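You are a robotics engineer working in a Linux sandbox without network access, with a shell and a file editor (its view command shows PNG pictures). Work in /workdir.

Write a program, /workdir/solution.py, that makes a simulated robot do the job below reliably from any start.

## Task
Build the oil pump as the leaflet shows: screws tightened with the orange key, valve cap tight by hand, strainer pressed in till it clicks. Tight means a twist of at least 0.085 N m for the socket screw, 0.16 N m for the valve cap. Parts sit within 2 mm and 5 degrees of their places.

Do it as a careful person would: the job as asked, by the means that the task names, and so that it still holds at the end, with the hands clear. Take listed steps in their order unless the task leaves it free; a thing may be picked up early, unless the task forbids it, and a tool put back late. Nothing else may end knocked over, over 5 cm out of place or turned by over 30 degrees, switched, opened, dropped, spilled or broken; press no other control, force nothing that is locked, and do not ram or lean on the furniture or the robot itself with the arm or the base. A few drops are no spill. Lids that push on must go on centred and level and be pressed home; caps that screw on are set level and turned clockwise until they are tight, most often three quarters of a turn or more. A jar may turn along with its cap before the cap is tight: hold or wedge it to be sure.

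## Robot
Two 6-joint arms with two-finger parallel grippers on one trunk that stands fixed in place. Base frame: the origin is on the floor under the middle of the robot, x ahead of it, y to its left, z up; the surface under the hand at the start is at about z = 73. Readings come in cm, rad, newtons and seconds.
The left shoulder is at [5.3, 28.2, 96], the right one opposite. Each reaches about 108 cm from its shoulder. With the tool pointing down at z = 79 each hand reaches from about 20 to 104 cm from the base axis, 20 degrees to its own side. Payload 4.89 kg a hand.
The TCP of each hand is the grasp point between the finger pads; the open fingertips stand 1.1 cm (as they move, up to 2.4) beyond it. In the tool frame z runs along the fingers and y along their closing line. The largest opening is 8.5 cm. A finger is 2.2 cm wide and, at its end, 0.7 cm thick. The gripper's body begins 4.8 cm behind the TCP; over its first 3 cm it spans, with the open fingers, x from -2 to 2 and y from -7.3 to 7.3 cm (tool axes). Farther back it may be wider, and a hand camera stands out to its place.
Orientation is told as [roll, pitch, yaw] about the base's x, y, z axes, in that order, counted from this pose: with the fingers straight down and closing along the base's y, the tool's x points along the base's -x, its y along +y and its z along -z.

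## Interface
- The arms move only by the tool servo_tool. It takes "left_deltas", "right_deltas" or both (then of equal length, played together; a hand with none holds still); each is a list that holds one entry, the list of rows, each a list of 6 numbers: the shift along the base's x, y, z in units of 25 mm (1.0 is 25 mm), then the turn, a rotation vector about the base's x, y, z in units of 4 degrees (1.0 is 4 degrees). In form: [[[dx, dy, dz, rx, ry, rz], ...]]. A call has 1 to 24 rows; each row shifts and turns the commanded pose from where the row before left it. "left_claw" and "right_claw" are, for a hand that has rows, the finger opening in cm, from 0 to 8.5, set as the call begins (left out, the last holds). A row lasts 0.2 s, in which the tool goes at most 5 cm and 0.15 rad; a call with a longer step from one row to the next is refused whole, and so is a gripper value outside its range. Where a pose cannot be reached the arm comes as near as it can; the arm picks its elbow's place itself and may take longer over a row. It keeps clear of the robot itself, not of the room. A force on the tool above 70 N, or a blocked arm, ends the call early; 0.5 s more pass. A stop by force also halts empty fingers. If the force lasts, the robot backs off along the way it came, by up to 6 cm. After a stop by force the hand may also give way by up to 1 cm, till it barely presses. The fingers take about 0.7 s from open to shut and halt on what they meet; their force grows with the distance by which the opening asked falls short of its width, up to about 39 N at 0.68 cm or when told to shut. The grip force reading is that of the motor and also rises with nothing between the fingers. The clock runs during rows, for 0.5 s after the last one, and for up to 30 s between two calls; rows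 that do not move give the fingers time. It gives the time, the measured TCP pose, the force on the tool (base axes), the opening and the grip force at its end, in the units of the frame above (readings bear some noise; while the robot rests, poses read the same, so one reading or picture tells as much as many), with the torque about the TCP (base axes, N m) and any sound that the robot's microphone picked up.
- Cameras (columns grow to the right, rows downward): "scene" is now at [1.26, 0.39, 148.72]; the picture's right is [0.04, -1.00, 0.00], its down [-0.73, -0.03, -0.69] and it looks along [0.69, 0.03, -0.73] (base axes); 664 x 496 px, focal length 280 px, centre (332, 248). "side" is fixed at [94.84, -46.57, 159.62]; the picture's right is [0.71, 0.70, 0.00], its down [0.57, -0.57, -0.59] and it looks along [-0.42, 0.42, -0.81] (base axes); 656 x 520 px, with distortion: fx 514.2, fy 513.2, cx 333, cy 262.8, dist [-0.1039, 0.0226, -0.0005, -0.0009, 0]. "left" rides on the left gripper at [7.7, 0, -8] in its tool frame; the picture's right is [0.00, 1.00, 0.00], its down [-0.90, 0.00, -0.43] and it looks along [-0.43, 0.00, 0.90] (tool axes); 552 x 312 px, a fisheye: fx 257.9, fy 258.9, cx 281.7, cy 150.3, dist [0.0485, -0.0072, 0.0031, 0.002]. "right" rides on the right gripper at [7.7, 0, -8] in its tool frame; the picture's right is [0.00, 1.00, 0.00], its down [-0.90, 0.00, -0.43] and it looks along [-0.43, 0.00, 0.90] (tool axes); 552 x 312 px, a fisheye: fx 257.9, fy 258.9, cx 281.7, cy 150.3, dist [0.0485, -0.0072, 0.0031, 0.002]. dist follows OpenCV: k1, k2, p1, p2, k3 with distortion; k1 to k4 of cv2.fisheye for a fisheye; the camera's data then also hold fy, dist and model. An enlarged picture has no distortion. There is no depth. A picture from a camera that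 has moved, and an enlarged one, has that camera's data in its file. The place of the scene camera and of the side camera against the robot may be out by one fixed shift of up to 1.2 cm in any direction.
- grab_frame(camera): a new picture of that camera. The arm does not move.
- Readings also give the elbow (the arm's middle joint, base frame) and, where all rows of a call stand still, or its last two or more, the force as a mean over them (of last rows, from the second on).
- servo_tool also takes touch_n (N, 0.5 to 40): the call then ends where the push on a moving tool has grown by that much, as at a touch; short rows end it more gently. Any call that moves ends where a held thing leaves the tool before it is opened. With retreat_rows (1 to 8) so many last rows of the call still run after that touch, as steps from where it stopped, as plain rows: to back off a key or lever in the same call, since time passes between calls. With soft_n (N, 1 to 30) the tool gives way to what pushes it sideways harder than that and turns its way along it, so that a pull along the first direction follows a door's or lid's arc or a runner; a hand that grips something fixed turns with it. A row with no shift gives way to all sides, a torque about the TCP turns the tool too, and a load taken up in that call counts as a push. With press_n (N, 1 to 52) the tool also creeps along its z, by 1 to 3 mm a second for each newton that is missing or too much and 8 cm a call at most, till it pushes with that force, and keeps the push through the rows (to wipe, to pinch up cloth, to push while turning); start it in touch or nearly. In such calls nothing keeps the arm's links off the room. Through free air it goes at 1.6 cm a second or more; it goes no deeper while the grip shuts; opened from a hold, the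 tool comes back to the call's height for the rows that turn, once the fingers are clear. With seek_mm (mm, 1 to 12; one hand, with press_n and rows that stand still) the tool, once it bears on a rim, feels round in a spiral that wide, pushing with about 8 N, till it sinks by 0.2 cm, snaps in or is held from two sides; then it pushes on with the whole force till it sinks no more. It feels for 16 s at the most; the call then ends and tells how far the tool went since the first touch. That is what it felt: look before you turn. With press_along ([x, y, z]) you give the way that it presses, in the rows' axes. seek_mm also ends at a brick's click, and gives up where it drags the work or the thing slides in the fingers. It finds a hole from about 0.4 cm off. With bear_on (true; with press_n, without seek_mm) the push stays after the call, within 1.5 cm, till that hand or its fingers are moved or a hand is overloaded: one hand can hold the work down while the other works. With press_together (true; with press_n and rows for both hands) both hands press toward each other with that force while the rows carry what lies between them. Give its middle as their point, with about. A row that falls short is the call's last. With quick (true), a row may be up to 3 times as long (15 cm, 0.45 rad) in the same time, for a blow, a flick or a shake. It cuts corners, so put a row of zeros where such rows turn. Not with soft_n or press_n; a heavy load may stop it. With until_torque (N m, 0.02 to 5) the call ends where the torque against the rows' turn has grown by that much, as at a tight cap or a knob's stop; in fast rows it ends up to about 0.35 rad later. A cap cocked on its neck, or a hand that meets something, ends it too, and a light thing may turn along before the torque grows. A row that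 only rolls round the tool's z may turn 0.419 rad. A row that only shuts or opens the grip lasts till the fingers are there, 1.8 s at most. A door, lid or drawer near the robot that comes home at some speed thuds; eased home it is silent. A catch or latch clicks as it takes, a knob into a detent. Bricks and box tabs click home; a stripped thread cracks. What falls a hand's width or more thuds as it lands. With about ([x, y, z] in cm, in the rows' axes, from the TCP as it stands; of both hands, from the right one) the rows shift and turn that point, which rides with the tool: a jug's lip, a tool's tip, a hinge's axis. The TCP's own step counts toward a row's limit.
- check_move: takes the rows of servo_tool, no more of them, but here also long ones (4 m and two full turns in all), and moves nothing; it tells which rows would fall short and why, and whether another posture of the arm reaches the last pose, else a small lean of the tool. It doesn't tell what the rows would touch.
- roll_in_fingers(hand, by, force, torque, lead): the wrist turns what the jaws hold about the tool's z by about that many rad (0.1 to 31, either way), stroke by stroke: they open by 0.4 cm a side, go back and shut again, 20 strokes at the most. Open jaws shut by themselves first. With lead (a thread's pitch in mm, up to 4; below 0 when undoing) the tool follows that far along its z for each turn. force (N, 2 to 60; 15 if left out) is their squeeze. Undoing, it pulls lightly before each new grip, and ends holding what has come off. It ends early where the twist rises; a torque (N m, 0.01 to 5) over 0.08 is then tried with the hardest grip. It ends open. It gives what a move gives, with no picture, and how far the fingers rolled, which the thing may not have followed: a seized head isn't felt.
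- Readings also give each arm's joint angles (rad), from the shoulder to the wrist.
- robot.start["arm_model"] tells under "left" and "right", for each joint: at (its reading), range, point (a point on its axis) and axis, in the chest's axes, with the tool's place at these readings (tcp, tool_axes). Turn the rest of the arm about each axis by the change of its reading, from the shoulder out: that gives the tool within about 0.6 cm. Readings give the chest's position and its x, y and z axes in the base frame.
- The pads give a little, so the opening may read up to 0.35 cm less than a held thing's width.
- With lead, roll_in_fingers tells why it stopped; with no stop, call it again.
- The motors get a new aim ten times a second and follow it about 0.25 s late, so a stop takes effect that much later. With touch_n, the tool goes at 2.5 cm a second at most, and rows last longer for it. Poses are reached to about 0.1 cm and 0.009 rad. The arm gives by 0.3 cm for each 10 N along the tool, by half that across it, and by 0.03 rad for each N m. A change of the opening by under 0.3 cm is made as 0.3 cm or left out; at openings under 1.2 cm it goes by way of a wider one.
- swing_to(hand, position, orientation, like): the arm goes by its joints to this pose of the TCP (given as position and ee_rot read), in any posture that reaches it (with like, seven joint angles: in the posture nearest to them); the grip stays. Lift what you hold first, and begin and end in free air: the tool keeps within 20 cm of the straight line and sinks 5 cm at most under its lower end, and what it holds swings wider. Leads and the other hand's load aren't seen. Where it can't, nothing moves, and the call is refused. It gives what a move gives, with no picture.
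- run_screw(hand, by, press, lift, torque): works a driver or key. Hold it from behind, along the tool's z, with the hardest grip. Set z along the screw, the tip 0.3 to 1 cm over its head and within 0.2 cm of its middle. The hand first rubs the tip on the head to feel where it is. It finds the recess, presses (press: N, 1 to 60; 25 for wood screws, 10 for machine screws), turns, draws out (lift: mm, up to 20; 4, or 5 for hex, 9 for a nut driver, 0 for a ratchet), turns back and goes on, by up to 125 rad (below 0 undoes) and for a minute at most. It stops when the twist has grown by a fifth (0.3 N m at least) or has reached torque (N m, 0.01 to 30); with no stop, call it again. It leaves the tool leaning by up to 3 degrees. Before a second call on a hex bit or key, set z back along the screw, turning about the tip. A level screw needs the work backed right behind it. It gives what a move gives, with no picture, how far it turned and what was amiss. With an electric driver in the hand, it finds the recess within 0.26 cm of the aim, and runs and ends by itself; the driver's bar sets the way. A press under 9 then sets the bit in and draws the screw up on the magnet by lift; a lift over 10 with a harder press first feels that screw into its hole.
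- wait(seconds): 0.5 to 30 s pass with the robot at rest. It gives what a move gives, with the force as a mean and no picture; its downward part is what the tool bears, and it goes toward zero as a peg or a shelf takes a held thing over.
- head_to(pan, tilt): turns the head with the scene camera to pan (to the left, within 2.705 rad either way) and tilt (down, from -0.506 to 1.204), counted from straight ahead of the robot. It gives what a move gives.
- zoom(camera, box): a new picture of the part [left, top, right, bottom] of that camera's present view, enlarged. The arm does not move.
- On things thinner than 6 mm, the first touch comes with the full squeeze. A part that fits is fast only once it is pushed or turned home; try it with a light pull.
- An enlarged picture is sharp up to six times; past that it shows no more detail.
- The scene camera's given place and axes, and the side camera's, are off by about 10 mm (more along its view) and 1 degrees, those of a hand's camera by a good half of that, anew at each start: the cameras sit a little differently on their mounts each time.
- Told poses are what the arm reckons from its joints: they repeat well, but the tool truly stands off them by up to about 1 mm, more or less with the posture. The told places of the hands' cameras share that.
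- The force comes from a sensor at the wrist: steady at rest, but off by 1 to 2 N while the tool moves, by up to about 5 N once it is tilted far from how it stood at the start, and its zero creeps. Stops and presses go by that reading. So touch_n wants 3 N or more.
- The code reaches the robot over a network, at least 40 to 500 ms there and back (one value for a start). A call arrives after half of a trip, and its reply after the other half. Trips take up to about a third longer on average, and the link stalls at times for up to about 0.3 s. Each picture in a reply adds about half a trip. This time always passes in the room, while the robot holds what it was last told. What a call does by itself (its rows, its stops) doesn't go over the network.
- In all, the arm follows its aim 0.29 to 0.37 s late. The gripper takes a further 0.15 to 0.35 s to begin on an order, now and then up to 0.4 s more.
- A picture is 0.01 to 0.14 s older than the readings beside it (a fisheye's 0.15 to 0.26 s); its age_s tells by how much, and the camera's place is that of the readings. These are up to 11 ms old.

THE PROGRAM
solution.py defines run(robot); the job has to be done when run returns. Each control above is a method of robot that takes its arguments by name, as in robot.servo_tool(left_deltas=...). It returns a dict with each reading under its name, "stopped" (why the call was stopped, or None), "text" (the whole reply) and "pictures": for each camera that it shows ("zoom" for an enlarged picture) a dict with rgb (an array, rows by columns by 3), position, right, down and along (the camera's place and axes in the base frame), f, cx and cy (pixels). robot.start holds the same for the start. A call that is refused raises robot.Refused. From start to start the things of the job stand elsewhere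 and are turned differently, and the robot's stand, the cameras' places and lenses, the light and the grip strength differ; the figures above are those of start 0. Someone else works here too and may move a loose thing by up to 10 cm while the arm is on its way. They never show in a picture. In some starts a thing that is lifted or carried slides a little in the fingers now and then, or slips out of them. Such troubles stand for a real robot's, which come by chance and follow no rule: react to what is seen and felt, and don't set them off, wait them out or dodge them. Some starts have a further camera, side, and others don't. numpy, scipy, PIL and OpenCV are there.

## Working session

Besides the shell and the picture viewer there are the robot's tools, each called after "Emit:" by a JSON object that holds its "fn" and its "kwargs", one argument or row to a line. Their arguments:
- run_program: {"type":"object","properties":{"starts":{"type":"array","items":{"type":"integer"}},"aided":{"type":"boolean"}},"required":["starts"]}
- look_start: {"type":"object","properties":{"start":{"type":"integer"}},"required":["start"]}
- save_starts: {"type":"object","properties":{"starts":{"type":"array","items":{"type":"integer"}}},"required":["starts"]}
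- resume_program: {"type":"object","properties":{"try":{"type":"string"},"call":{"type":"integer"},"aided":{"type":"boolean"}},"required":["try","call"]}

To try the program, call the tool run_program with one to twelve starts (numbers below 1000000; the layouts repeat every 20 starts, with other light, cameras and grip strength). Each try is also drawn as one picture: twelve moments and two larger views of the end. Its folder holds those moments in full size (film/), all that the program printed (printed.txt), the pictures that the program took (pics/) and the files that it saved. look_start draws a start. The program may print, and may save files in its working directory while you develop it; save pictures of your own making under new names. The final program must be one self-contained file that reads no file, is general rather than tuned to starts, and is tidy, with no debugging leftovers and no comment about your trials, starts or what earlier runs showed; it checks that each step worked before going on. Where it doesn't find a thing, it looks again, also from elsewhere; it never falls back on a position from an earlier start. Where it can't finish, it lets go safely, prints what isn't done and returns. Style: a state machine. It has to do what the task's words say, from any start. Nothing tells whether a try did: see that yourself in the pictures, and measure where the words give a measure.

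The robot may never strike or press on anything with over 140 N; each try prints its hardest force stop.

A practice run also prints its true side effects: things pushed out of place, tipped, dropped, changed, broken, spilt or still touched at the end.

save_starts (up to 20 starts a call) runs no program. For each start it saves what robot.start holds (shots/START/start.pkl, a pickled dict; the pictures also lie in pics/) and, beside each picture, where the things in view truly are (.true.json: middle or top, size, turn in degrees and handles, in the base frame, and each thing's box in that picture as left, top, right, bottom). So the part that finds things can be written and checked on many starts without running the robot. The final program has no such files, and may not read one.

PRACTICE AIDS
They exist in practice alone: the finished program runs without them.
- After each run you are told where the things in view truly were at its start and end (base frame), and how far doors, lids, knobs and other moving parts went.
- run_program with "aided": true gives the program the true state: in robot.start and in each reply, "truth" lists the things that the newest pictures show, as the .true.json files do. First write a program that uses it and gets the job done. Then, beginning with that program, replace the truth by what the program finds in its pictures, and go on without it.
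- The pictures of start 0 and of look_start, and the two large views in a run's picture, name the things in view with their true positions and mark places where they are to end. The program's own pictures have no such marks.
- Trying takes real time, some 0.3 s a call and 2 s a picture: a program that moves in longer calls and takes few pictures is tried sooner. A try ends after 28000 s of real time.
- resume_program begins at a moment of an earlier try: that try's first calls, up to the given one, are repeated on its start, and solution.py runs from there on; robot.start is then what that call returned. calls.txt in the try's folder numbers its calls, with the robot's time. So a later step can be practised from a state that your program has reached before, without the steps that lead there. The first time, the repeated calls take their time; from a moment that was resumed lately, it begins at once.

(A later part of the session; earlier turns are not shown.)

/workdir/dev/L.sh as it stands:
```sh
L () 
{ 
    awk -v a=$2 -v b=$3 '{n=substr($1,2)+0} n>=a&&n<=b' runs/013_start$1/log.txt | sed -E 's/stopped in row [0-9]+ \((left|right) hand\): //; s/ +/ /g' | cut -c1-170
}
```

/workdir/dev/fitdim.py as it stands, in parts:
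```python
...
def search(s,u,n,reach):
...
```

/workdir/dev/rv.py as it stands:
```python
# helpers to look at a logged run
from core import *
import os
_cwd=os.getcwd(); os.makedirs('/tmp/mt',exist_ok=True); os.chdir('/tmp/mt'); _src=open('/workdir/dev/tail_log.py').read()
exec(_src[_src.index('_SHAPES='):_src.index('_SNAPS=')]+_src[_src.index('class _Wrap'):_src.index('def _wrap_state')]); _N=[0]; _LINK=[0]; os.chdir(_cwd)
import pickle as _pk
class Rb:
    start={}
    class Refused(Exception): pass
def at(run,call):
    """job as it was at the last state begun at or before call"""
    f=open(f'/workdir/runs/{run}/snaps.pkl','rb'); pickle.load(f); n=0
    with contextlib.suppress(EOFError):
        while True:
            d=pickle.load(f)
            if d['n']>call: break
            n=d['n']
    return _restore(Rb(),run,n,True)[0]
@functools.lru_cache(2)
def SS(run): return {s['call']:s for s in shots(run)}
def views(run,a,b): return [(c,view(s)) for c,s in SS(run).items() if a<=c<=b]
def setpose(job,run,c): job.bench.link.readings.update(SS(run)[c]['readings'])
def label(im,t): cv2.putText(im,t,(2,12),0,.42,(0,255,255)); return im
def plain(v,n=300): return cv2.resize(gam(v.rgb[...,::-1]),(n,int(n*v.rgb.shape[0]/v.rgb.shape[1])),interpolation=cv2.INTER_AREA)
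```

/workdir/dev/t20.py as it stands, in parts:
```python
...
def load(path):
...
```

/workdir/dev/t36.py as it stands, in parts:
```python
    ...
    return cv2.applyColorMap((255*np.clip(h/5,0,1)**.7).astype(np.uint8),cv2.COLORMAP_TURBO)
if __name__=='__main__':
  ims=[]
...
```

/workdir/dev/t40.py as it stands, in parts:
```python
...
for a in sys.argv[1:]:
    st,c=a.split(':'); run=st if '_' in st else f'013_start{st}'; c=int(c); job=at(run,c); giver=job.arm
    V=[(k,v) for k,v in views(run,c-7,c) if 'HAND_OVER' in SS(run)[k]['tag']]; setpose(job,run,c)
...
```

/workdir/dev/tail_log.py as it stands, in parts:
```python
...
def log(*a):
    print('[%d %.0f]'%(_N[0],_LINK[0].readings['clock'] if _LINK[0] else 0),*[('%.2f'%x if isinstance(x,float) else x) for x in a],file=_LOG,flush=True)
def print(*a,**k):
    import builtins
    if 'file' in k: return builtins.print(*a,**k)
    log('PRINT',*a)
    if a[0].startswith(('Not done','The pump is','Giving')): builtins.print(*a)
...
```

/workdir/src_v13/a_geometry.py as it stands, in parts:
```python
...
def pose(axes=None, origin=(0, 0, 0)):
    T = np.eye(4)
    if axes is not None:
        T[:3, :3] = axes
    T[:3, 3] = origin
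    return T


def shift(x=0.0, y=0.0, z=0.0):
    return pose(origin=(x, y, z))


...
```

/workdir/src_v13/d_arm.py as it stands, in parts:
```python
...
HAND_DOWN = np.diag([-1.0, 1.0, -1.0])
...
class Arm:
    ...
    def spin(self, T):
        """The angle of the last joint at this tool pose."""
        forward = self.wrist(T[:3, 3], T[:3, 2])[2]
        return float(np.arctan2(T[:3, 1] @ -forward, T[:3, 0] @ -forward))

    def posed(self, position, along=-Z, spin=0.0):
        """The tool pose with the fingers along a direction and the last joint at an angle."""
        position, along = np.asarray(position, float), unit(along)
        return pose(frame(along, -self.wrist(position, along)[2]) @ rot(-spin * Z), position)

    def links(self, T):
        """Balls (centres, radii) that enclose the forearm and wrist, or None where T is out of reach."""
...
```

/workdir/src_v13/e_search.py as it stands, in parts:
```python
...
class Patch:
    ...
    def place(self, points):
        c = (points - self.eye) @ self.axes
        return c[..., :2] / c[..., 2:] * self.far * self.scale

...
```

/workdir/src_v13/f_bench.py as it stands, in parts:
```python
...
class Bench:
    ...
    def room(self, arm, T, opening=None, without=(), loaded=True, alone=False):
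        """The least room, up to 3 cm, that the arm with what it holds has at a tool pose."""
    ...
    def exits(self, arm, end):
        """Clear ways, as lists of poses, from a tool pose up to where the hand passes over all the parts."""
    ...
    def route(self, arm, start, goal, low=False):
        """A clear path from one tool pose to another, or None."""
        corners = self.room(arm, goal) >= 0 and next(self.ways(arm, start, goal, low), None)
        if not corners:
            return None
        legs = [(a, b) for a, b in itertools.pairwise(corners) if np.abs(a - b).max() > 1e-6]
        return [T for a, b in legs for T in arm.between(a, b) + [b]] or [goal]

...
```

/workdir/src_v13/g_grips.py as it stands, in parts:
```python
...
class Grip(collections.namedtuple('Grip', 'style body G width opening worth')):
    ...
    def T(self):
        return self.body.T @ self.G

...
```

View /workdir/v/a.png

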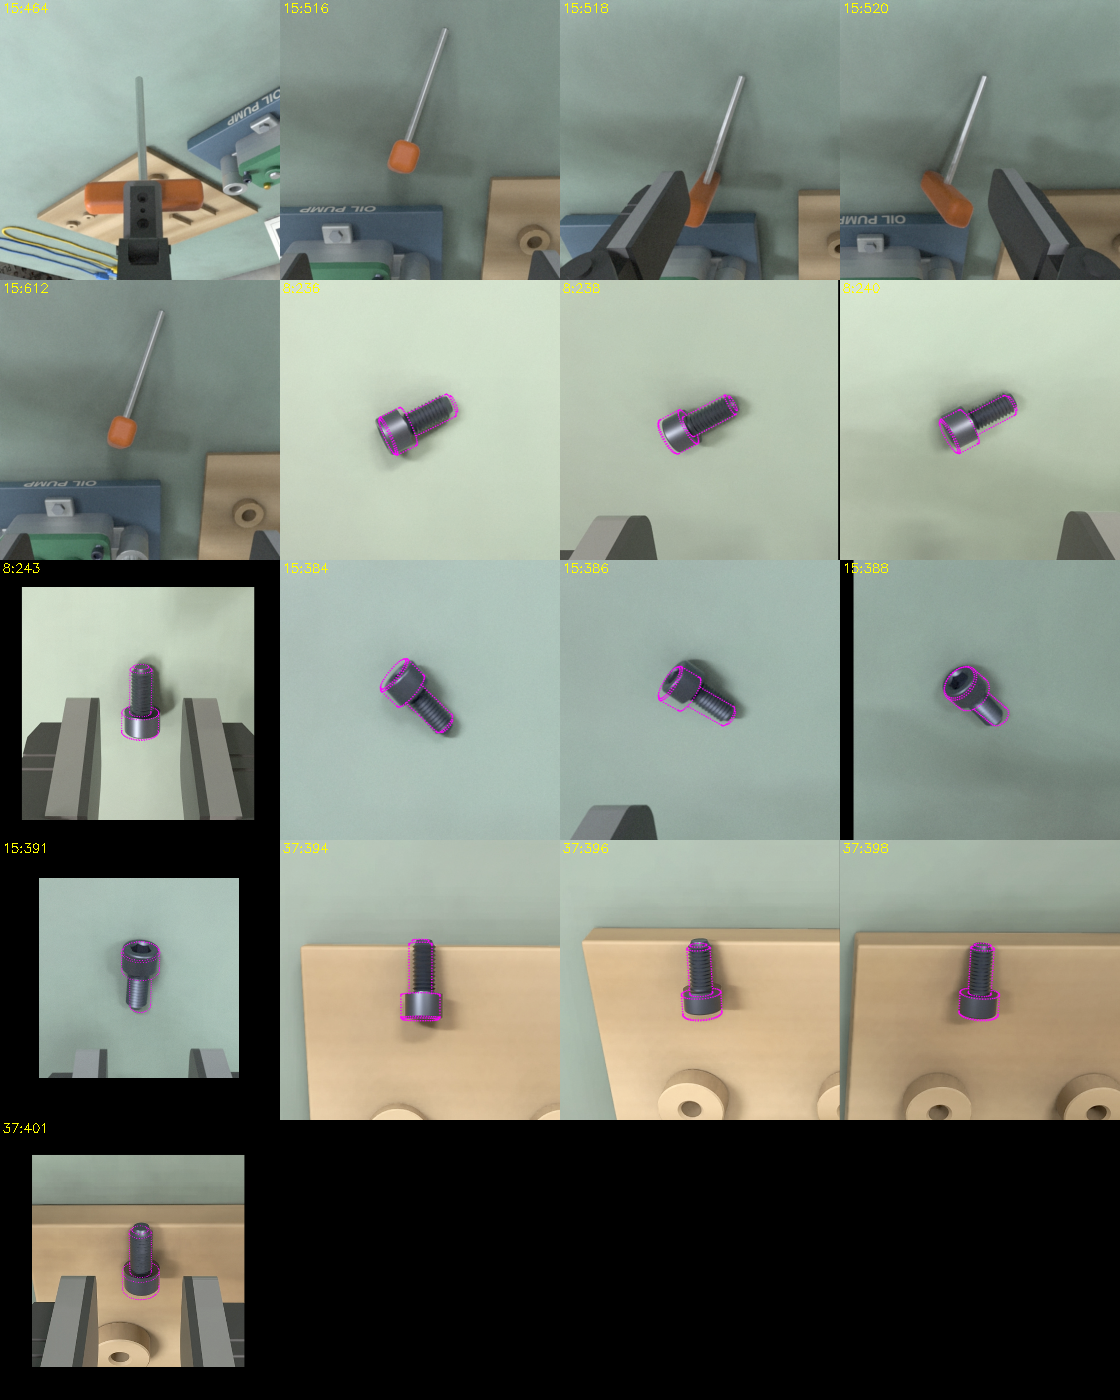

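```bash
cd /workdir; . dev/L.sh; L 5 506 640 | grep -v "^.*## .*\(RECOVER\|MEASURE\|OFFER\)\|touch_n" | cut -c1-150 | head -90; grep -A14 "^--- 557 \|^--- 556 " runs/013_start5/replies.txt | cut -c1-200 | grep -v "left_\|elbow\|joint" | head -30
```

```text
[506 837] close_on right 1.61 T [ 0.03 0. 10.79] [ 0. -0. -1.]
[511 851] sight_load 1.00 [-0.05 -0. 0.38] 1deg
[514 858] sight_load 1.04 [ 0.11 -0. 0.06] 0deg
[515 864] measure [ 0.06 -0. 11.01] [-0. 0. -1.]
[517 866] look_at_base 0.82 [ 0.04 -0.09]
[518 866] look_at_load 0.12 [-0.12 0.01 -0.01] 0deg
[520 868] look_at_base 0.81 [0. 0.02]
[521 868] look_at_load 0.03 [-0.03 0.01 0.01] 0deg
[522 870] ## screw 1 tight FIT r cpu 113
[523 933] < run_s r [55.1, 17.28, 90.39] [-0.5, -0.7, -0.5] turned: 13.683
[526 941] look_at_base 0.82 [0.03 0. ]
[527 941] look_at_load 0.02 [0.02 0. 0.01] 0deg
[529 943] look_at_base 0.80 [-0. -0.02]
[530 943] look_at_load 0.04 [-0.01 -0.03 -0.01] 0deg
[531 945] ## screw 1 tight FIT r cpu 113
[532 998] < run_s r [55.16, 17.27, 90.13] [0.4, -0.2, -0.7] turned: 14.783
[535 1005] look_at_base 0.82 [-0.02 0.03]
[536 1005] look_at_load 0.04 [0.01 0.04 0.01] 0deg
[538 1008] look_at_base 0.81 [-0.01 0.01]
[539 1008] look_at_load 0.02 [-0.01 0.02 0. ] 0deg
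[540 1009] ## screw 1 tight FIT r cpu 114
[541 1037] < run_s r [55.09, 17.29, 89.4] [0.7, -0.5, 0.9] turned: 3.211 / stopped: the twist has grown
[545 1049] sight_load 1.05 [ 0.08 -0. -0.02] 1deg
[548 1056] sight_load 1.02 [0.23 0. 0.07] 0deg
[549 1062] measure [ 0.07 0.04 11.04] [-0.01 0. -1. ]
[551 1064] look_at_base 0.74 [ 0.1 -0.03]
[552 1064] look_at_load 0.10 [-0.1 -0.01 -0.02] 0deg
[554 1067] look_at_base 0.71 [ 0.01 -0.02]
[555 1067] look_at_load 0.03 [ 0.01 -0.02 0.01] 0deg
[556 1069] ## screw 2 tight FIT r cpu 117
[557 1121] < run_s r [55.18, 9.67, 90.52] [-0.5, -1.0, 7.1] turned: 0.0 / stopped: the bit has found no recess
[558 1123] PRINT screw 2 tight: the screw did not turn on: the bit has found no recess
[563 1135] sight_load 1.02 [0.03 0. 0.14] 0deg
[566 1143] sight_load 1.04 [ 0.17 -0. 0.13] 0deg
[567 1148] measure [ 0.09 0.01 11.17] [-0.01 0. -1. ]
[569 1150] look_at_base 0.74 [-0.02 0.03]
[570 1150] look_at_load 0.05 [-0.03 0.03 0.03] 0deg
[572 1153] look_at_base 0.74 [0.02 0. ]
[573 1153] look_at_load 0.08 [-0.07 0. 0.02] 0deg
[574 1154] ## screw 2 tight FIT r cpu 120
[575 1198] < run_s r [55.26, 9.73, 91.06] [-1.0, -1.1, 4.4] turned: 0.0 / stopped: the bit has found no recess
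[576 1200] PRINT screw 2 tight: the screw did not turn on: the bit has found no recess
[580 1210] sight_load 1.08 [-0.06 0. 0.64] 0deg
[583 1218] sight_load 1.05 [0.13 0. 0.6 ] 1deg
[584 1223] measure [ 0.01 0.05 11.84] [ 0. 0. -1.]
[586 1225] look_at_base 0.76 [-0.03 0. ]
[587 1225] look_at_load 0.02 [-0.02 -0.01 0.01] 0deg
[589 1228] look_at_base 0.73 [0.06 0.02]
[590 1228] look_at_load 0.10 [-0.1 0. 0. ] 0deg
[591 1229] ## screw 2 tight FIT r cpu 123
[592 1283] < run_s r [55.03, 9.63, 91.6] [0.3, -0.6, 0.0] turned: 6.493
[595 1291] look_at_base 0.75 [-0.01 -0.02]
[596 1291] look_at_load 0.04 [0.03 0.02 0.02] 0deg
[598 1293] look_at_base 0.75 [-0.01 -0.03]
[599 1293] look_at_load 0.14 [0.14 0.01 0.02] 0deg
[600 1295] ## screw 2 tight FIT r cpu 123
[601 1350] < run_s r [55.1, 9.74, 91.37] [-0.1, -0.8, 0.1] turned: 14.783
[604 1357] look_at_base 0.75 [0.01 0. ]
[605 1357] look_at_load 0.01 [0. 0. 0.] 0deg
[607 1360] look_at_base 0.75 [-0.02 0. ]
[608 1360] look_at_load 0.05 [ 0.05 -0.01 0.01] 0deg
[609 1361] ## screw 2 tight FIT r cpu 124
[610 1401] < run_s r [55.19, 9.69, 90.66] [-0.8, -0.5, 1.2] turned: 6.388 / stopped: the twist has grown
[614 1411] sight_load 1.06 [-0.08 -0. 0.34] 1deg
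[617 1419] sight_load 1.07 [0.03 0. 0.29] 0deg
[618 1424] measure [ 0.09 0.06 12.21] [-0. 0. -1.]
[620 1427] look_at_base 0.81 [-0.01 0.07]
[621 1427] look_at_load 0.12 [-0.11 -0.03 -0. ] 0deg
[623 1430] look_at_base 0.81 [-0.04 -0.04]
[624 1430] look_at_load 0.02 [ 0.01 -0. 0.02] 0deg
[625 1431] ## screw 3 tight FIT r cpu 127
[626 1494] < run_s r [58.67, 13.73, 91.48] [-0.3, -0.2, 1.1] turned: 0.0 / stopped: the bit has found no recess
[627 1496] PRINT screw 3 tight: the screw did not turn on: the bit has found no recess
[630 1503] < servo r [49.72, 10.53, 95.14] [-0.3, -0.5, -1.0] heard: thud / the held thing left the tool
[630 1503] PRINT screw 3 tight: the right arm was stopped: the held thing left the tool; the commanded pose is now the measured one
[631 1505] < wait r [49.72, 10.53, 95.14] [0.0, -0.5, -1.1] heard: thud, thud, thud
[632 1506] ## screw 3 tight FIND cpu 128
--- 556 screw 2 tight OFFER servo_tool {'touch_n': 5, 'right_deltas': 1} 
 clock: 1068.8
right_position: [55.18, 9.73, 90.93]
right_ee_rot: [0.005, 0.002, 0.574]
right_wrist_force: [-0.7, -0.3, 0.2]
right_moment: [0.04, -0.08, 0.03]
right_width: 1.61
--
--- 557 screw 2 tight FIT run_screw {'hand': 'right', 'by': 45, 'press': 10, 'lift': 5, 'torque': 0.16} 
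 clock: 1121.3
right_position: [55.18, 9.67, 90.52]
right_ee_rot: [0.003, 0.016, 1.771]
right_wrist_force: [-0.5, -1.0, 7.1]
right_mean force: [-0.51, -0.8, 5.48]
```

```bash
cd /workdir/dev && export OMP_NUM_THREADS=1 OPENBLAS_NUM_THREADS=1 && cat > t42.py <<'E'
from rv import *
import re
def replies(run):
    out={}
    for blk in open(f'/workdir/runs/{run}/replies.txt').read().split('--- ')[1:]:
        head,_,body=blk.partition('\n'); n=int(head.split()[0]); d={'head':head}
        for l in body.split('\n'):
            k,_,v=l.strip().partition(': ')
            try: d[k]=json.loads(v)
            except Exception: d[k]=v
        out[n]=d
    return out
def P(d,s): return pose(Rotation.from_euler('xyz',d[s+'_ee_rot']).as_matrix()@HAND_DOWN,d[s+'_position'])
if __name__=='__main__':
  for st in (5,8,10,14,18,22,37):
    run=f'013_start{st}'; R=replies(run); row=[]
    for n,d in R.items():
        if 'run_screw' in d['head']:
            j=at(run,n-1); s=j.arm.side; L=j.arm.load.T
            a,b=P(R[n-1],s),P(d,s); tgt=j.fitter.place(j.step,0).T[:3,3]
            e=(b@L)[:3,3]-tgt
            row.append('%s:%s %.0f t%.0f e(%.2f %.2f %.2f) L%.0f'%(j.step.title[6],'NO' if 'recess' in str(d.get('stopped')) else 'T' if d.get('stopped') else '-',d['turned'],d['clock']-R[n-1]['clock'],*e,100*np.hypot(*L[:2,3])))
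    print(st,' | '.join(row))
E
python3 t42.py
```

```text
5 1:- 14 t63 e(-0.08 -0.23 6.45) L9 | 1:- 15 t54 e(-0.09 -0.19 6.19) L8 | 1:T 3 t28 e(0.01 0.09 5.45) L9 | 2:NO 0 t52 e(0.01 -0.26 6.55) L2 | 2:NO 0 t44 e(0.03 -0.21 6.91) L5 | 2:- 6 t54 e(-0.14 -0.27 6.82) L12 | 2:- 15 t55 e(-0.05 -0.03 6.55) L9 | 2:T 6 t40 e(0.02 -0.08 5.83) L13 | 3:NO 0 t63 e(-0.43 0.12 6.32) L3 | 3:- 14 t65 e(-0.01 -0.00 6.40) L5 | 3:- 9 t49 e(-0.14 0.03 6.67) L11 | 3:NO 0 t63 e(0.14 0.15 6.83) L22 | 3:T 2 t28 e(0.06 0.05 5.54) L3
8 1:- 14 t68 e(-0.09 -0.00 6.46) L3 | 1:- 15 t54 e(-0.10 0.00 6.27) L7 | 1:T 3 t28 e(0.12 0.00 5.55) L6 | 2:- 6 t69 e(0.01 0.07 6.70) L5 | 2:- 15 t53 e(0.06 0.05 6.51) L5 | 2:T 10 t40 e(-0.03 0.06 5.64) L4 | 3:- 8 t62 e(0.02 0.02 6.53) L3 | 3:- 15 t56 e(-0.00 -0.04 6.31) L9 | 3:T 7 t40 e(0.06 0.03 5.57) L8
10 1:- 15 t65 e(-0.14 0.08 6.38) L9 | 1:- 15 t54 e(-0.27 0.04 6.16) L13 | 1:T 3 t29 e(0.04 0.19 5.49) L12 | 2:- 15 t69 e(-0.19 0.02 6.37) L9 | 2:- 15 t58 e(-0.21 0.05 6.07) L12 | 2:T 2 t27 e(0.02 0.25 5.45) L13 | 3:- 8 t58 e(-0.24 0.07 6.41) L12 | 3:- 14 t57 e(-0.17 -0.01 6.19) L13 | 3:T 6 t41 e(0.10 0.12 5.44) L12
14 1:- 14 t64 e(-0.07 0.10 6.51) L4 | 1:- 8 t53 e(-0.17 0.05 7.05) L7 | 1:NO 0 t63 e(0.18 0.19 6.72) L14 | 1:T 4 t31 e(-0.02 -0.05 5.54) L5 | 2:T 0 t35 e(-0.03 0.25 6.73) L9 | 2:- 8 t58 e(-0.13 0.03 6.49) L9 | 2:- 13 t62 e(-0.15 0.04 6.47) L9 | 2:T 6 t30 e(-0.07 0.05 5.77) L15 | 3:- 15 t63 e(-0.10 0.02 6.38) L14 | 3:- 6 t55 e(-0.11 0.04 6.26) L15 | 3:T 8 t39 e(0.07 0.01 5.50) L16
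18 1:- 6 t65 e(-0.22 -0.09 6.72) L24 | 1:- 15 t57 e(-0.17 0.06 6.47) L15 | 1:T 7 t39 e(0.08 0.02 5.74) L16 | 2:- 9 t58 e(-0.04 0.07 7.15) L30 | 2:- 8 t52 e(-0.14 0.01 6.65) L18 | 2:T 12 t55 e(0.03 -0.02 5.82) L18 | 3:NO 0 t63 e(-0.18 -0.15 7.03) L10 | 3:- 15 t65 e(-0.16 0.04 6.48) L21 | 3:- 15 t53 e(-0.13 0.10 6.71) L6 | 3:T 1 t12 e(-0.08 0.04 6.03) L2
22 1:NO 0 t63 e(-0.26 0.12 6.36) L22 | 1:- 8 t52 e(-0.23 -0.11 6.46) L23 | 1:- 15 t55 e(-0.21 -0.10 6.27) L27 | 1:T 4 t33 e(-0.17 -0.13 5.51) L26 | 2:- 15 t64 e(-0.16 -0.07 6.42) L22 | 2:- 15 t53 e(-0.21 -0.07 6.21) L28 | 2:T 2 t14 e(-0.19 -0.07 5.53) L29 | 3:- 6 t66 e(-0.17 -0.09 6.62) L28 | 3:- 13 t62 e(-0.15 -0.05 6.33) L28 | 3:T 9 t43 e(-0.07 -0.14 5.54) L33
37 1:- 8 t56 e(-0.07 -0.09 6.49) L7 | 1:- 15 t54 e(-0.18 -0.21 6.25) L10 | 1:T 7 t40 e(-0.10 0.02 5.45) L10 | 2:NO 0 t63 e(-0.13 0.15 6.45) L7 | 2:- 8 t52 e(-0.06 -0.14 6.49) L8 | 2:- 15 t59 e(-0.16 -0.24 6.24) L15 | 2:T 6 t30 e(-0.05 -0.19 5.50) L11 | 3:- 14 t59 e(-0.13 -0.18 6.40) L9 | 3:- 15 t54 e(-0.14 -0.17 6.19) L12 | 3:T 3 t29 e(0.06 0.05 5.49) L16
```

```bash
cd /workdir; . dev/L.sh; L 37 56 100 | grep -v "look_at" | cut -c1-150 | head -30; echo; L 18 400 425 | cut -c1-150; echo; L 18 484 540 | cut -c1-150 | grep -v look_at; echo; L 19 340 400 | cut -c1-150 | grep -v look_at | head -40
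```

```text
[58 66] spot cover ['1.25']
[58 66] spot pin ['0.97', '0.80', '0.71', '0.52', '0.51', '0.51']
[58 66] spot screw ['0.91', '0.86', '0.84', '0.84', '0.61', '0.58']
[58 66] take_stock cover 2[ 71.5 -19.9 74.6] screw 3[ 60.7 -18.4 74.4] pin 4[ 52. -15.7 75.1] screw 5[ 49.8 -20.1 74.4] screw 6[ 49.7 -26.3 74.3] pin 
[58 66] spot long gear ['0.57', '0.50', '0.47']
[58 66] spot short gear ['0.74', '0.72', '0.46', '0.43']
[58 66] spot cap ['1.03']
[58 66] spot strainer ['0.86']
[58 66] spot plunger ['0.76', '0.75', '0.65', '0.64', '0.62', '0.58']
[58 66] spot spring ['1.30']
[58 66] take_stock cap 8[65.8 31.9 75.2] strainer 9[76. 41.8 74.5] short gear 10[76.5 30.5 74.3] long gear 11[58. 13.6 76.4] spring 12[64.3 19.9 74.6]
[58 66] ## long gear FIND cpu 42
[64 103] examine long gear 11 0.61 [57.57 14.18 76.18] ax[ 0.22 -0.19 -0.96] 1
[64 103] ## long gear PICK cpu 44
[64 103] choose_grip left ROUGH w 3.60 open 4.80 lean 0 worth -0.15
[70 117] close_on left 2.79 T [-0.18 -0.37 -1.47] [-0.2 0.2 0.96]
[71 118] < servo l {'touch_n': 12} [57.01, 15.12, 77.72] [-1.9, -0.2, -1.3] touch
[72 119] < servo l {'touch_n': 12} [57.09, 15.15, 77.69] [-2.2, 0.7, -4.1] touch
[72 119] PRINT long gear: the part does not come free
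[72 119] ## long gear RECOVER l cpu 45
[74 122] < servo l {'touch_n': 12} [57.13, 15.16, 77.6] [-4.8, 0.3, -0.3] touch
[75 123] < servo l {'touch_n': 12} [57.15, 15.17, 77.52] [-3.0, 0.2, -0.1] touch
[77 127] ## long gear FIND cpu 45
[90 135] spot long gear ['0.82', '0.49']
[90 135] spot long gear ['0.53', '0.49', '0.48']
[96 150] examine long gear 14 0.89 [54.68 18.94 75.02] ax[-0.28 -0.95 0.16] 4
[96 150] ## long gear PICK cpu 55
[96 150] choose_grip left FLANK w 3.40 open 4.60 lean 9 worth 2.42

[405 791] sight_load 0.92 [ 0.11 -0.03 0.04] 1deg
[410 802] close_on left 0.95 T [ 0.08 -0. 3.83] [ 0. 0. -1.]
[413 811] ## screw 3 OFFER l cpu 88
[415 815] look_at_base 0.62 [-0.03 -0.08]
[416 815] look_at_load 0.05 [ 0. -0.03 0.03] 0deg
[418 818] look_at_base 0.64 [-0. -0.01]
[419 818] look_at_load 0.01 [0. 0. 0.01] 0deg
[420 821] ## screw 3 FIT l cpu 88
[421 823] < servo l {'touch_n': 4} [58.66, 5.77, 81.87] [-1.0, 0.0, 4.9] touch
[421 823] PRINT screw 3: the load has slipped from the left hand
[421 823] ## screw 3 RECOVER l cpu 88
[424 829] ## screw 3 CHECK cpu 88

[484 1107] < servo r [39.98, 1.75, 92.92] [0.5, -0.2, 0.6] the held thing left the tool
[484 1107] PRINT screw 2 tight: the right arm was stopped: the held thing left the tool; the commanded pose is now the measured one
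[484 1107] ## screw 2 tight RECOVER r cpu 98
[485 1109] < wait r [39.98, 1.76, 92.93] [0.6, 0.3, 0.4] heard: thud
[486 1111] ## screw 2 tight FIND cpu 98
[499 1123] spot key ['1.07']
[505 1135] examine key 17 1.04 [43.89 3.08 74.4 ] ax[ 0.69 -0.71 -0.11] 67
[505 1135] ## screw 2 tight PICK cpu 102
[505 1135] choose_grip left FLANK w 0.54 open 1.74 lean 6 worth 1.58
[512 1151] PRINT screw 2 tight: the fingers shut to 0.00 cm instead of 0.54 cm
[512 1151] ## screw 2 tight RECOVER cpu 102
[514 1155] ## screw 2 tight FIND cpu 102
[521 1165] examine key 17 0.98 [43.17 2.33 74.16] ax[ 0.67 -0.74 -0.05] 54
[521 1165] ## screw 2 tight PICK cpu 104
[521 1165] choose_grip left FLANK w 0.54 open 1.74 lean 13 worth 1.54
[527 1179] close_on left 0.51 T [ 6.61 -0. 2.08] [-1. 0. -0.]
[528 1182] ## screw 2 tight HAND_OVER l cpu 104
[536 1196] sight_load 0.92 [0.19 0.16 0.59] 2deg

[347 564] sight_load 0.69 [ 0.09 -0.04 -0.24] 7deg
[352 574] close_on left 0.97 T [-0.01 -0. 3.87] [ 0. 0. -1.]
[355 583] ## screw 2 OFFER l cpu 72
[358 586] ## screw 2 MEASURE l cpu 72
[362 599] sight_load 0.12 [ 0.78 -0. -0.21] 26deg
[365 606] sight_load 0.18 [-0.54 0. -0.6 ] 0deg
[366 611] PRINT screw 2: the part cannot be made out in the hand
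[366 611] ## screw 2 RECOVER l cpu 75
[368 614] < servo l [39.82, -2.67, 85.84] [0.1, 0.0, 0.0] heard: thud
[368 614] ## screw 2 FIND cpu 75
[375 622] examine screw 7 0.69 [ 48.12 -33.44 73.95] ax[-0. 0.01 -1. ] 0
[375 622] ## screw 2 PICK cpu 76
[375 622] choose_grip right FLANK w 0.58 open 1.78 lean 45 worth 0.82
[381 634] close_on right 0.47 T [-0.33 0. 1.66] [-0.71 0. 0.71]
[382 636] ## screw 2 HAND_OVER r cpu 76
[389 652] sight_load 0.81 [-0.19 -0.13 0.22] 3deg
[395 662] PRINT screw 2: the fingers shut to 0.00 cm instead of 1.00 cm
[395 662] ## screw 2 RECOVER r cpu 79
[397 666] ## screw 2 HAND_OVER r cpu 79
```

```bash
cd /workdir; python3 - <<'E'
import re,collections
for st in (5,8,10,11,14,15,18,19,22,37):
    out=[];cur=None
    for l in open(f'runs/013_start{st}/log.txt'):
        m=re.search(r'## (.*) ([A-Z_]+) ',l)
        if m:
            if cur: out.append(cur)
            cur=[m[1],''] if m[2]=='FIT' and 'tight' not in m[1] else None
        elif cur:
            if 'seek_mm' in l: cur[1]+='S'
            elif "'press_n': 4}" in l: cur[1]+='T'
            elif 'PRINT' in l: cur[1]+='!'
            elif ' lower ' in l:
                v=[float(x) for x in re.findall(r'-?\d+\.\d*',l.split('lower')[1])]; cur[1]+='(%d)'%round(100*v[2])
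    print(st,' '.join(f"{a.replace(' ','')[:5]}{a[-1] if a[-1].isdigit() else ''}{b}" for a,b in out))
print()
for st in (5,8,10,11,14,15,18,19,22,37):
    out=[];on=False
    for l in open(f'runs/013_start{st}/log.txt'):
        m=re.search(r'\[(\d+) .*## (.*) ([A-Z_]+) ',l)
        if m:
            on=m[3]=='HAND_OVER'
            if on: out.append(m[2].replace(' ','')[:6]+'@'+m[1])
        elif on:
            if 'sight_load' in l: out[-1]+=' '+re.sub(r' +',' ',l.split('sight_load')[1].strip())
            elif 'close_on' in l: out[-1]+=' w'+l.split()[4]
            elif 'PRINT' in l: out[-1]+=' !'
    print(st,' | '.join(out))
E
```

```text
5 longg(7) short(2) pin11(8) pin22(4) cover(-7) screw1(11) screw2(11) screw3(6) keyba(-16) plung(9) sprin(6) valve(3) strai(-9)
8 longg(10) shortTT(10) pin11(2) pin22(1) cover(-1) screw1S(20) screw2S(25) screw3(32) keyba(-12) plung(12) sprin(3) valve(6) straiS(-38)
10 longg(2) short(-1) pin11(-1) pin22(-5) cover(-10) screw1(12) screw2(21) screw3(8) keyba(-16) plung(3) sprin(-3) valve(-1) strai(-24)
11 longg(-9) shortTTS! short(-4) pin11(-13) pin22(-10) cover(-6)
14 longg(-4) short(-5) pin11(-5) pin22(0) cover(-3) screw1S(10) screw2(3) screw3(3) keyba(-7) plung(-2) sprin(-6) valveSS! valveSS! valveSS! valveSS! valveSS! valveSS! valveSS!!
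15 longg(6) shortT(6) pin11S(5) pin22(9) cover(-2) screw1(16) screw2(10) screw3S(15)
18 longg(7) short(4) pin11S(2) pin22(16) cover(-6) screw1(23) screw2(17) screw3! keyba(-10) keyba(33) plung(23) sprin(5) valve(4) strai(-20)
19 longg(13) shortTTS! shortTT(23) pin11(7) pin22(7) cover(-3) screw1(15)
22 longg(5) short(4) pin11(0) pin22(0) cover(-3) screw1(10) screw2(19) screw3(9) keyba(-14) plung(5) sprin(5) valve(2) strai(-11)
37 longg(1) shortT(-11) pin11(0) pin22S(8) cover(-2) screw1(13) screw2(8) screw3(7) keyba(-19) plung(5) sprin(-2) valve(-2) strai(5)! strai(22)! strai(4)! strai(-26)

5 pin2@185 0.93 [-0.1 -0.09 0.1 ] 0deg w0.78 | screw1@276 0.91 [-0.07 -0.12 0.16] 3deg w0.84 | screw2@318 0.77 [0.05 0.04 0.03] 2deg w0.87 | screw3@409 ! | screw3@463 0.86 [-0.05 0.07 0.11] 1deg w0.99 | screw3@678 1.09 [-0.05 0.12 -0.28] 2deg w1.61
8 screw1@263 0.87 [-0.07 -0.05 0.02] 4deg w0.95 | screw2@330 0.98 [-0.21 0.04 -0.03] 2deg w0.95 | screw3@394 0.81 [-0.09 -0.06 -0.08] 0deg w0.95
10 screw1@230 0.86 [ 0.02 0.02 -0.04] 0deg w0.92 | screw2@275 0.85 [ 0.08 -0.01 0.07] 2deg w0.97 | screw3@336 0.86 [ 0.01 0.01 -0.02] 1deg w0.84
11 screw1@273 0.66 [ 0.63 -0.02 -0.15] 3deg ! | screw1@289 0.67 [-0.4 -0.06 0.09] 11deg ! | screw1@299 ! | screw1@302 ! | screw1@303 ! | screw1@305 ! | screw1@306 !
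14 screw1@267 0.88 [-0.08 -0.01 0.07] 4deg w1.01 | screw2@351 0.93 [-0. -0.03 0.07] 4deg w0.97 | screw3@425 ! | screw3@454 0.92 [-0.01 -0.03 0.08] 2deg w0.97 | screw1@526 1.35 [0.11 0. 0.01] 0deg w1.60 | screw1@578 1.17 [ 0.12 -0.05 -0.1 ] 0deg w1.60 | screw2@689 0.95 [-0.08 0.09 0.26] 0deg w1.60 | valvec@1040 !
15 screw1@262 ! | screw1@279 0.93 [-0.01 -0.03 0.22] 5deg w0.96 | screw2@340 0.92 [-0.03 -0.02 0.19] 0deg w0.88 | screw3@411 0.94 [-0.21 -0.01 0.09] 3deg w0.96
18 screw1@265 0.87 [-0.05 -0.03 -0.02] 1deg w0.95 | screw2@326 0.90 [-0.18 -0.06 -0.17] 8deg w0.95 | screw3@399 0.92 [ 0.11 -0.03 0.04] 1deg w0.95 | screw2@528 0.92 [0.19 0.16 0.59] 2deg w1.60
19 screw1@278 0.76 [-0. -0.13 0.02] 1deg w1.01 | screw2@339 0.69 [ 0.09 -0.04 -0.24] 7deg w0.97 | screw2@382 0.81 [-0.19 -0.13 0.22] 3deg ! | screw2@397 0.75 [ 0.34 0.1 -0.46] 2deg w0.97 !
22 screw1@230 0.85 [0.06 0.02 0.07] 4deg w0.97 | screw2@272 0.90 [-0.11 -0.02 -0.02] 1deg w0.97 | screw3@316 0.89 [ 0.01 -0. -0.09] 0deg w0.97
37 longge@103 0.83 [ 0.02 -0.09 0. ] 1deg w1.15 | shortg@148 0.64 [ 0.22 0.11 -0.05] 0deg w1.20 | pin2@223 0.97 [0.3 0.04 0.02] 1deg w0.76 | screw1@317 0.93 [ 0.01 0.05 -0.01] 2deg w0.92 | screw2@361 0.92 [-0.09 0.04 0.04] 2deg w0.97 | screw3@421 0.94 [-0.11 0.01 -0. ] 1deg w0.97 | strain@715 0.77 [0.1 0.07 0.82] 12deg w4.16 | strain@787 0.89 [-0.32 0.03 0.55] 10deg w4.20 | strain@856 0.75 [0.09 0.07 0.65] 10deg w4.20
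```

```bash
cd /workdir/dev && export OMP_NUM_THREADS=1 OPENBLAS_NUM_THREADS=1 && cat > t43.py <<'E'
from t42 import *
for st,a,b,s in ((8,242,247,'right'),(15,390,395,'right'),(37,400,405,'right'),(18,507,512,'left'),(8,258,263,'right')):
    R=replies(f'013_start{st}')
    for n in range(a,b+1):
        d=R[n]; print(st,n,d['head'].split('servo_tool')[-1][-60:],d.get(s+'_position'),d.get(s+'_wrist_force'),d.get(s+'_width'),str(d.get('stopped',''))[:20], [k[:60] for k in d if k.startswith('stopped in')])
    print()
E
python3 t43.py
```

```text
8 242  {'right_deltas': 15}  [49.34, -17.97, 79.06] [-0.4, 1.0, 0.7] 1.71  []
8 243  PICK zoom {'camera': 'right', 'box': [237, 135, 329, 227]}  None None None  []
8 244  {'touch_n': 5, 'right_deltas': 7}  [49.55, -18.11, 76.01] [-0.2, 0.5, 0.7] 1.71  []
8 245  {'touch_n': 4, 'right_deltas': 4}  [49.42, -18.11, 75.7] [-0.4, 0.9, 0.4] 1.71  []
8 246  {'right_deltas': 1, 'right_claw': 0.0}  [49.5, -18.14, 75.92] [-0.8, 1.7, 1.6] 0.0  ['stopped in row 1 (right hand)']
8 247  {'right_deltas': 1, 'right_claw': 1.7799999999999998}  [49.5, -18.14, 75.92] [-0.3, 1.3, -0.3] 1.79  []

15 390  {'right_deltas': 12}  [47.14, -27.9, 79.15] [-0.4, 0.1, 0.4] 1.8  []
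15 391 3 PICK zoom {'camera': 'right', 'box': [243, 99, 335, 191]}  None None None  []
15 392  {'touch_n': 5, 'right_deltas': 7}  [47.04, -28.13, 76.07] [0.0, 0.6, -0.1] 1.8  []
15 393  {'touch_n': 4, 'right_deltas': 5}  [47.06, -28.12, 75.61] [-0.3, 0.0, 0.3] 1.8  []
15 394  {'right_deltas': 1, 'right_claw': 0.0}  [47.09, -28.13, 75.95] [-0.6, 0.3, 0.8] 0.0  ['stopped in row 1 (right hand)']
15 395  {'right_deltas': 1, 'right_claw': 1.7799999999999998}  [47.08, -28.13, 75.95] [-1.0, -0.1, -0.2] 1.8  []

37 400  {'right_deltas': 6}  [47.62, -26.33, 79.78] [0.0, 0.6, -0.6] 1.76  []
37 401  PICK zoom {'camera': 'right', 'box': [232, 139, 324, 231]}  None None None  []
37 402  {'touch_n': 5, 'right_deltas': 7}  [48.31, -26.29, 76.77] [-0.6, 0.6, -0.2] 1.76  []
37 403  {'touch_n': 4, 'right_deltas': 4}  [48.34, -26.19, 76.38] [-0.3, 0.7, -0.1] 1.76  []
37 404  {'right_deltas': 1, 'right_claw': 0.0}  [48.29, -26.17, 76.6] [-1.8, 0.8, 7.1] 0.0  []
37 405  {'right_deltas': 1, 'right_claw': 1.7799999999999998}  [48.3, -26.17, 76.63] [-0.6, 0.6, -0.6] 1.81  []

18 507  {'left_deltas': 11}  [45.4, 1.55, 79.71] [-0.1, -0.3, 1.2] 1.77  []
18 508 ght PICK zoom {'camera': 'left', 'box': [135, 0, 435, 300]}  None None None  []
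18 509  {'touch_n': 5, 'left_deltas': 7}  [45.16, 1.88, 76.62] [0.4, -0.2, 1.2] 1.77  []
18 510  {'touch_n': 4, 'left_deltas': 5}  [45.03, 1.84, 76.2] [0.0, -0.6, 1.7] 1.77  []
18 511  {'left_deltas': 1, 'left_claw': 0.0}  [45.05, 1.82, 76.43] [-1.2, 0.9, 6.6] 0.0  []
18 512  {'left_deltas': 1, 'left_claw': 1.74}  [45.07, 1.81, 76.48] [0.4, 0.5, 2.1] 1.8  []

8 258  {'right_deltas': 16}  [49.12, -18.41, 79.0] [0.0, 0.7, -0.2] 1.75  []
8 259  PICK zoom {'camera': 'right', 'box': [240, 135, 332, 227]}  None None None  []
8 260  {'touch_n': 5, 'right_deltas': 7}  [49.3, -18.34, 75.9] [-0.8, 1.2, 0.5] 1.75  []
8 261  {'touch_n': 4, 'right_deltas': 4}  [49.31, -18.37, 75.48] [-0.5, 0.9, 1.0] 1.75  []
8 262  {'right_deltas': 1, 'right_claw': 0.0}  [49.31, -18.36, 75.48] [-0.2, 0.9, 0.7] 0.49  []
8 263  {'touch_n': 12, 'right_deltas': 6}  [49.33, -18.35, 78.21] [-0.8, 1.0, -0.8] 0.49  []
```

```bash
cd /workdir/dev && export OMP_NUM_THREADS=1 OPENBLAS_NUM_THREADS=1 && . L.sh && (cd ..; L 19 397 425 | cut -c1-150 | head -24; L 11 273 303 | cut -c1-150 | head -30) && cat > t44.py <<'E'
from rv import *
j=at('013_start19',413); b=j.bench
for a in b.arms:
    print(a.side,a.pose[:3,3],a.pose[:3,2],a.opening,bool(a.load),'spin',a.spin(a.pose),'room',b.room(a,a.pose),b.room(a,a.pose,alone=True))
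    for back in (0,2,5,10,16): print('  back',back,b.room(a,a.pose@shift(z=-back)),b.room(a,a.pose@shift(z=-back),alone=True),a.links(a.pose@shift(z=-back)) is not None)
    print('  exits',len(list(b.exits(a,a.pose))))
    home=a.posed((40,30*a.sign-4,102)); print('  home',b.room(a,home),b.route(a,a.pose,home) is not None)
E
python3 t44.py
```

```text
[397 666] ## screw 2 HAND_OVER r cpu 79
[406 683] sight_load 0.75 [ 0.34 0.1 -0.46] 2deg
[411 693] close_on left 0.97 T [-0. -0. 3.82] [ 0. 0. -1.]
[413 698] PRINT screw 2: the right arm finds no clear way
[413 698] ## screw 2 RECOVER l cpu 82
[415 700] ## screw 2 LAY_DOWN l cpu 82
[415 700] PRINT screw 2: the right arm finds no clear way
[415 700] ## screw 2 RECOVER l cpu 83
[417 703] ## screw 2 MEASURE l cpu 83
[417 703] PRINT screw 2: the right arm finds no clear way
[417 703] ## screw 2 RECOVER l cpu 83
[419 706] ## screw 2 MEASURE l cpu 83
[419 706] PRINT screw 2: the right arm finds no clear way
[419 706] ## screw 2 RECOVER l cpu 83
[421 709] ## screw 2 LAY_DOWN l cpu 83
[421 709] PRINT screw 2: the right arm finds no clear way
[421 709] ## screw 2 RECOVER l cpu 83
[423 711] ## screw 2 MEASURE l cpu 83
[423 711] PRINT screw 2: the right arm finds no clear way
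[423 711] ## screw 2 RECOVER l cpu 83
[425 714] ## screw 2 MEASURE l cpu 83
[425 714] PRINT screw 2: the right arm finds no clear way
[425 714] ## screw 2 RECOVER l cpu 83
[273 489] ## screw 1 HAND_OVER r cpu 55
[281 503] sight_load 0.66 [ 0.63 -0.02 -0.15] 3deg
[287 520] PRINT screw 1: the fingers shut to 1.52 cm instead of 1.00 cm
[287 520] ## screw 1 RECOVER r cpu 57
[289 524] ## screw 1 HAND_OVER r cpu 57
[298 541] sight_load 0.67 [-0.4 -0.06 0.09] 11deg
[298 541] PRINT screw 1: the part leaves the other hand no room
[298 541] ## screw 1 RECOVER r cpu 61
[299 545] ## screw 1 HAND_OVER r cpu 61
[300 549] PRINT screw 1: the hands cannot meet
[300 549] ## screw 1 RECOVER r cpu 72
[301 562] ## screw 1 LAY_DOWN r cpu 72
[301 562] PRINT screw 1: there is no free place to lay the part down
[301 562] ## screw 1 RECOVER r cpu 72
[302 564] ## screw 1 HAND_OVER r cpu 72
[302 564] PRINT screw 1: the hands cannot meet
[302 564] ## screw 1 RECOVER r cpu 82
[303 575] ## screw 1 HAND_OVER r cpu 82
[303 575] PRINT screw 1: the hands cannot meet
[303 575] ## screw 1 RECOVER r cpu 96
left [40.15 -0.68 85.95] [-0.08  -0.918 -0.388] 0.97 True spin 1.5150143588925464 room 3.0 3.0
  back 0 3.0 3.0 True
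  back 2 3.0 3.0 True
  back 5 3.0 3.0 True
  back 10 3.0 3.0 True
  back 16 3.0 3.0 True
  exits 26
  home 3.0 True
right [37.84 -9.88 86.56] [ 0.289  0.888 -0.358] 1.88 False spin 1.358358664471357 room -inf -inf
  back 0 -inf -inf False
  back 2 -inf -inf False
  back 5 -inf -inf False
  back 10 -inf -inf False
  back 16 -inf -inf False
  exits 0
  home 3.0 False
```

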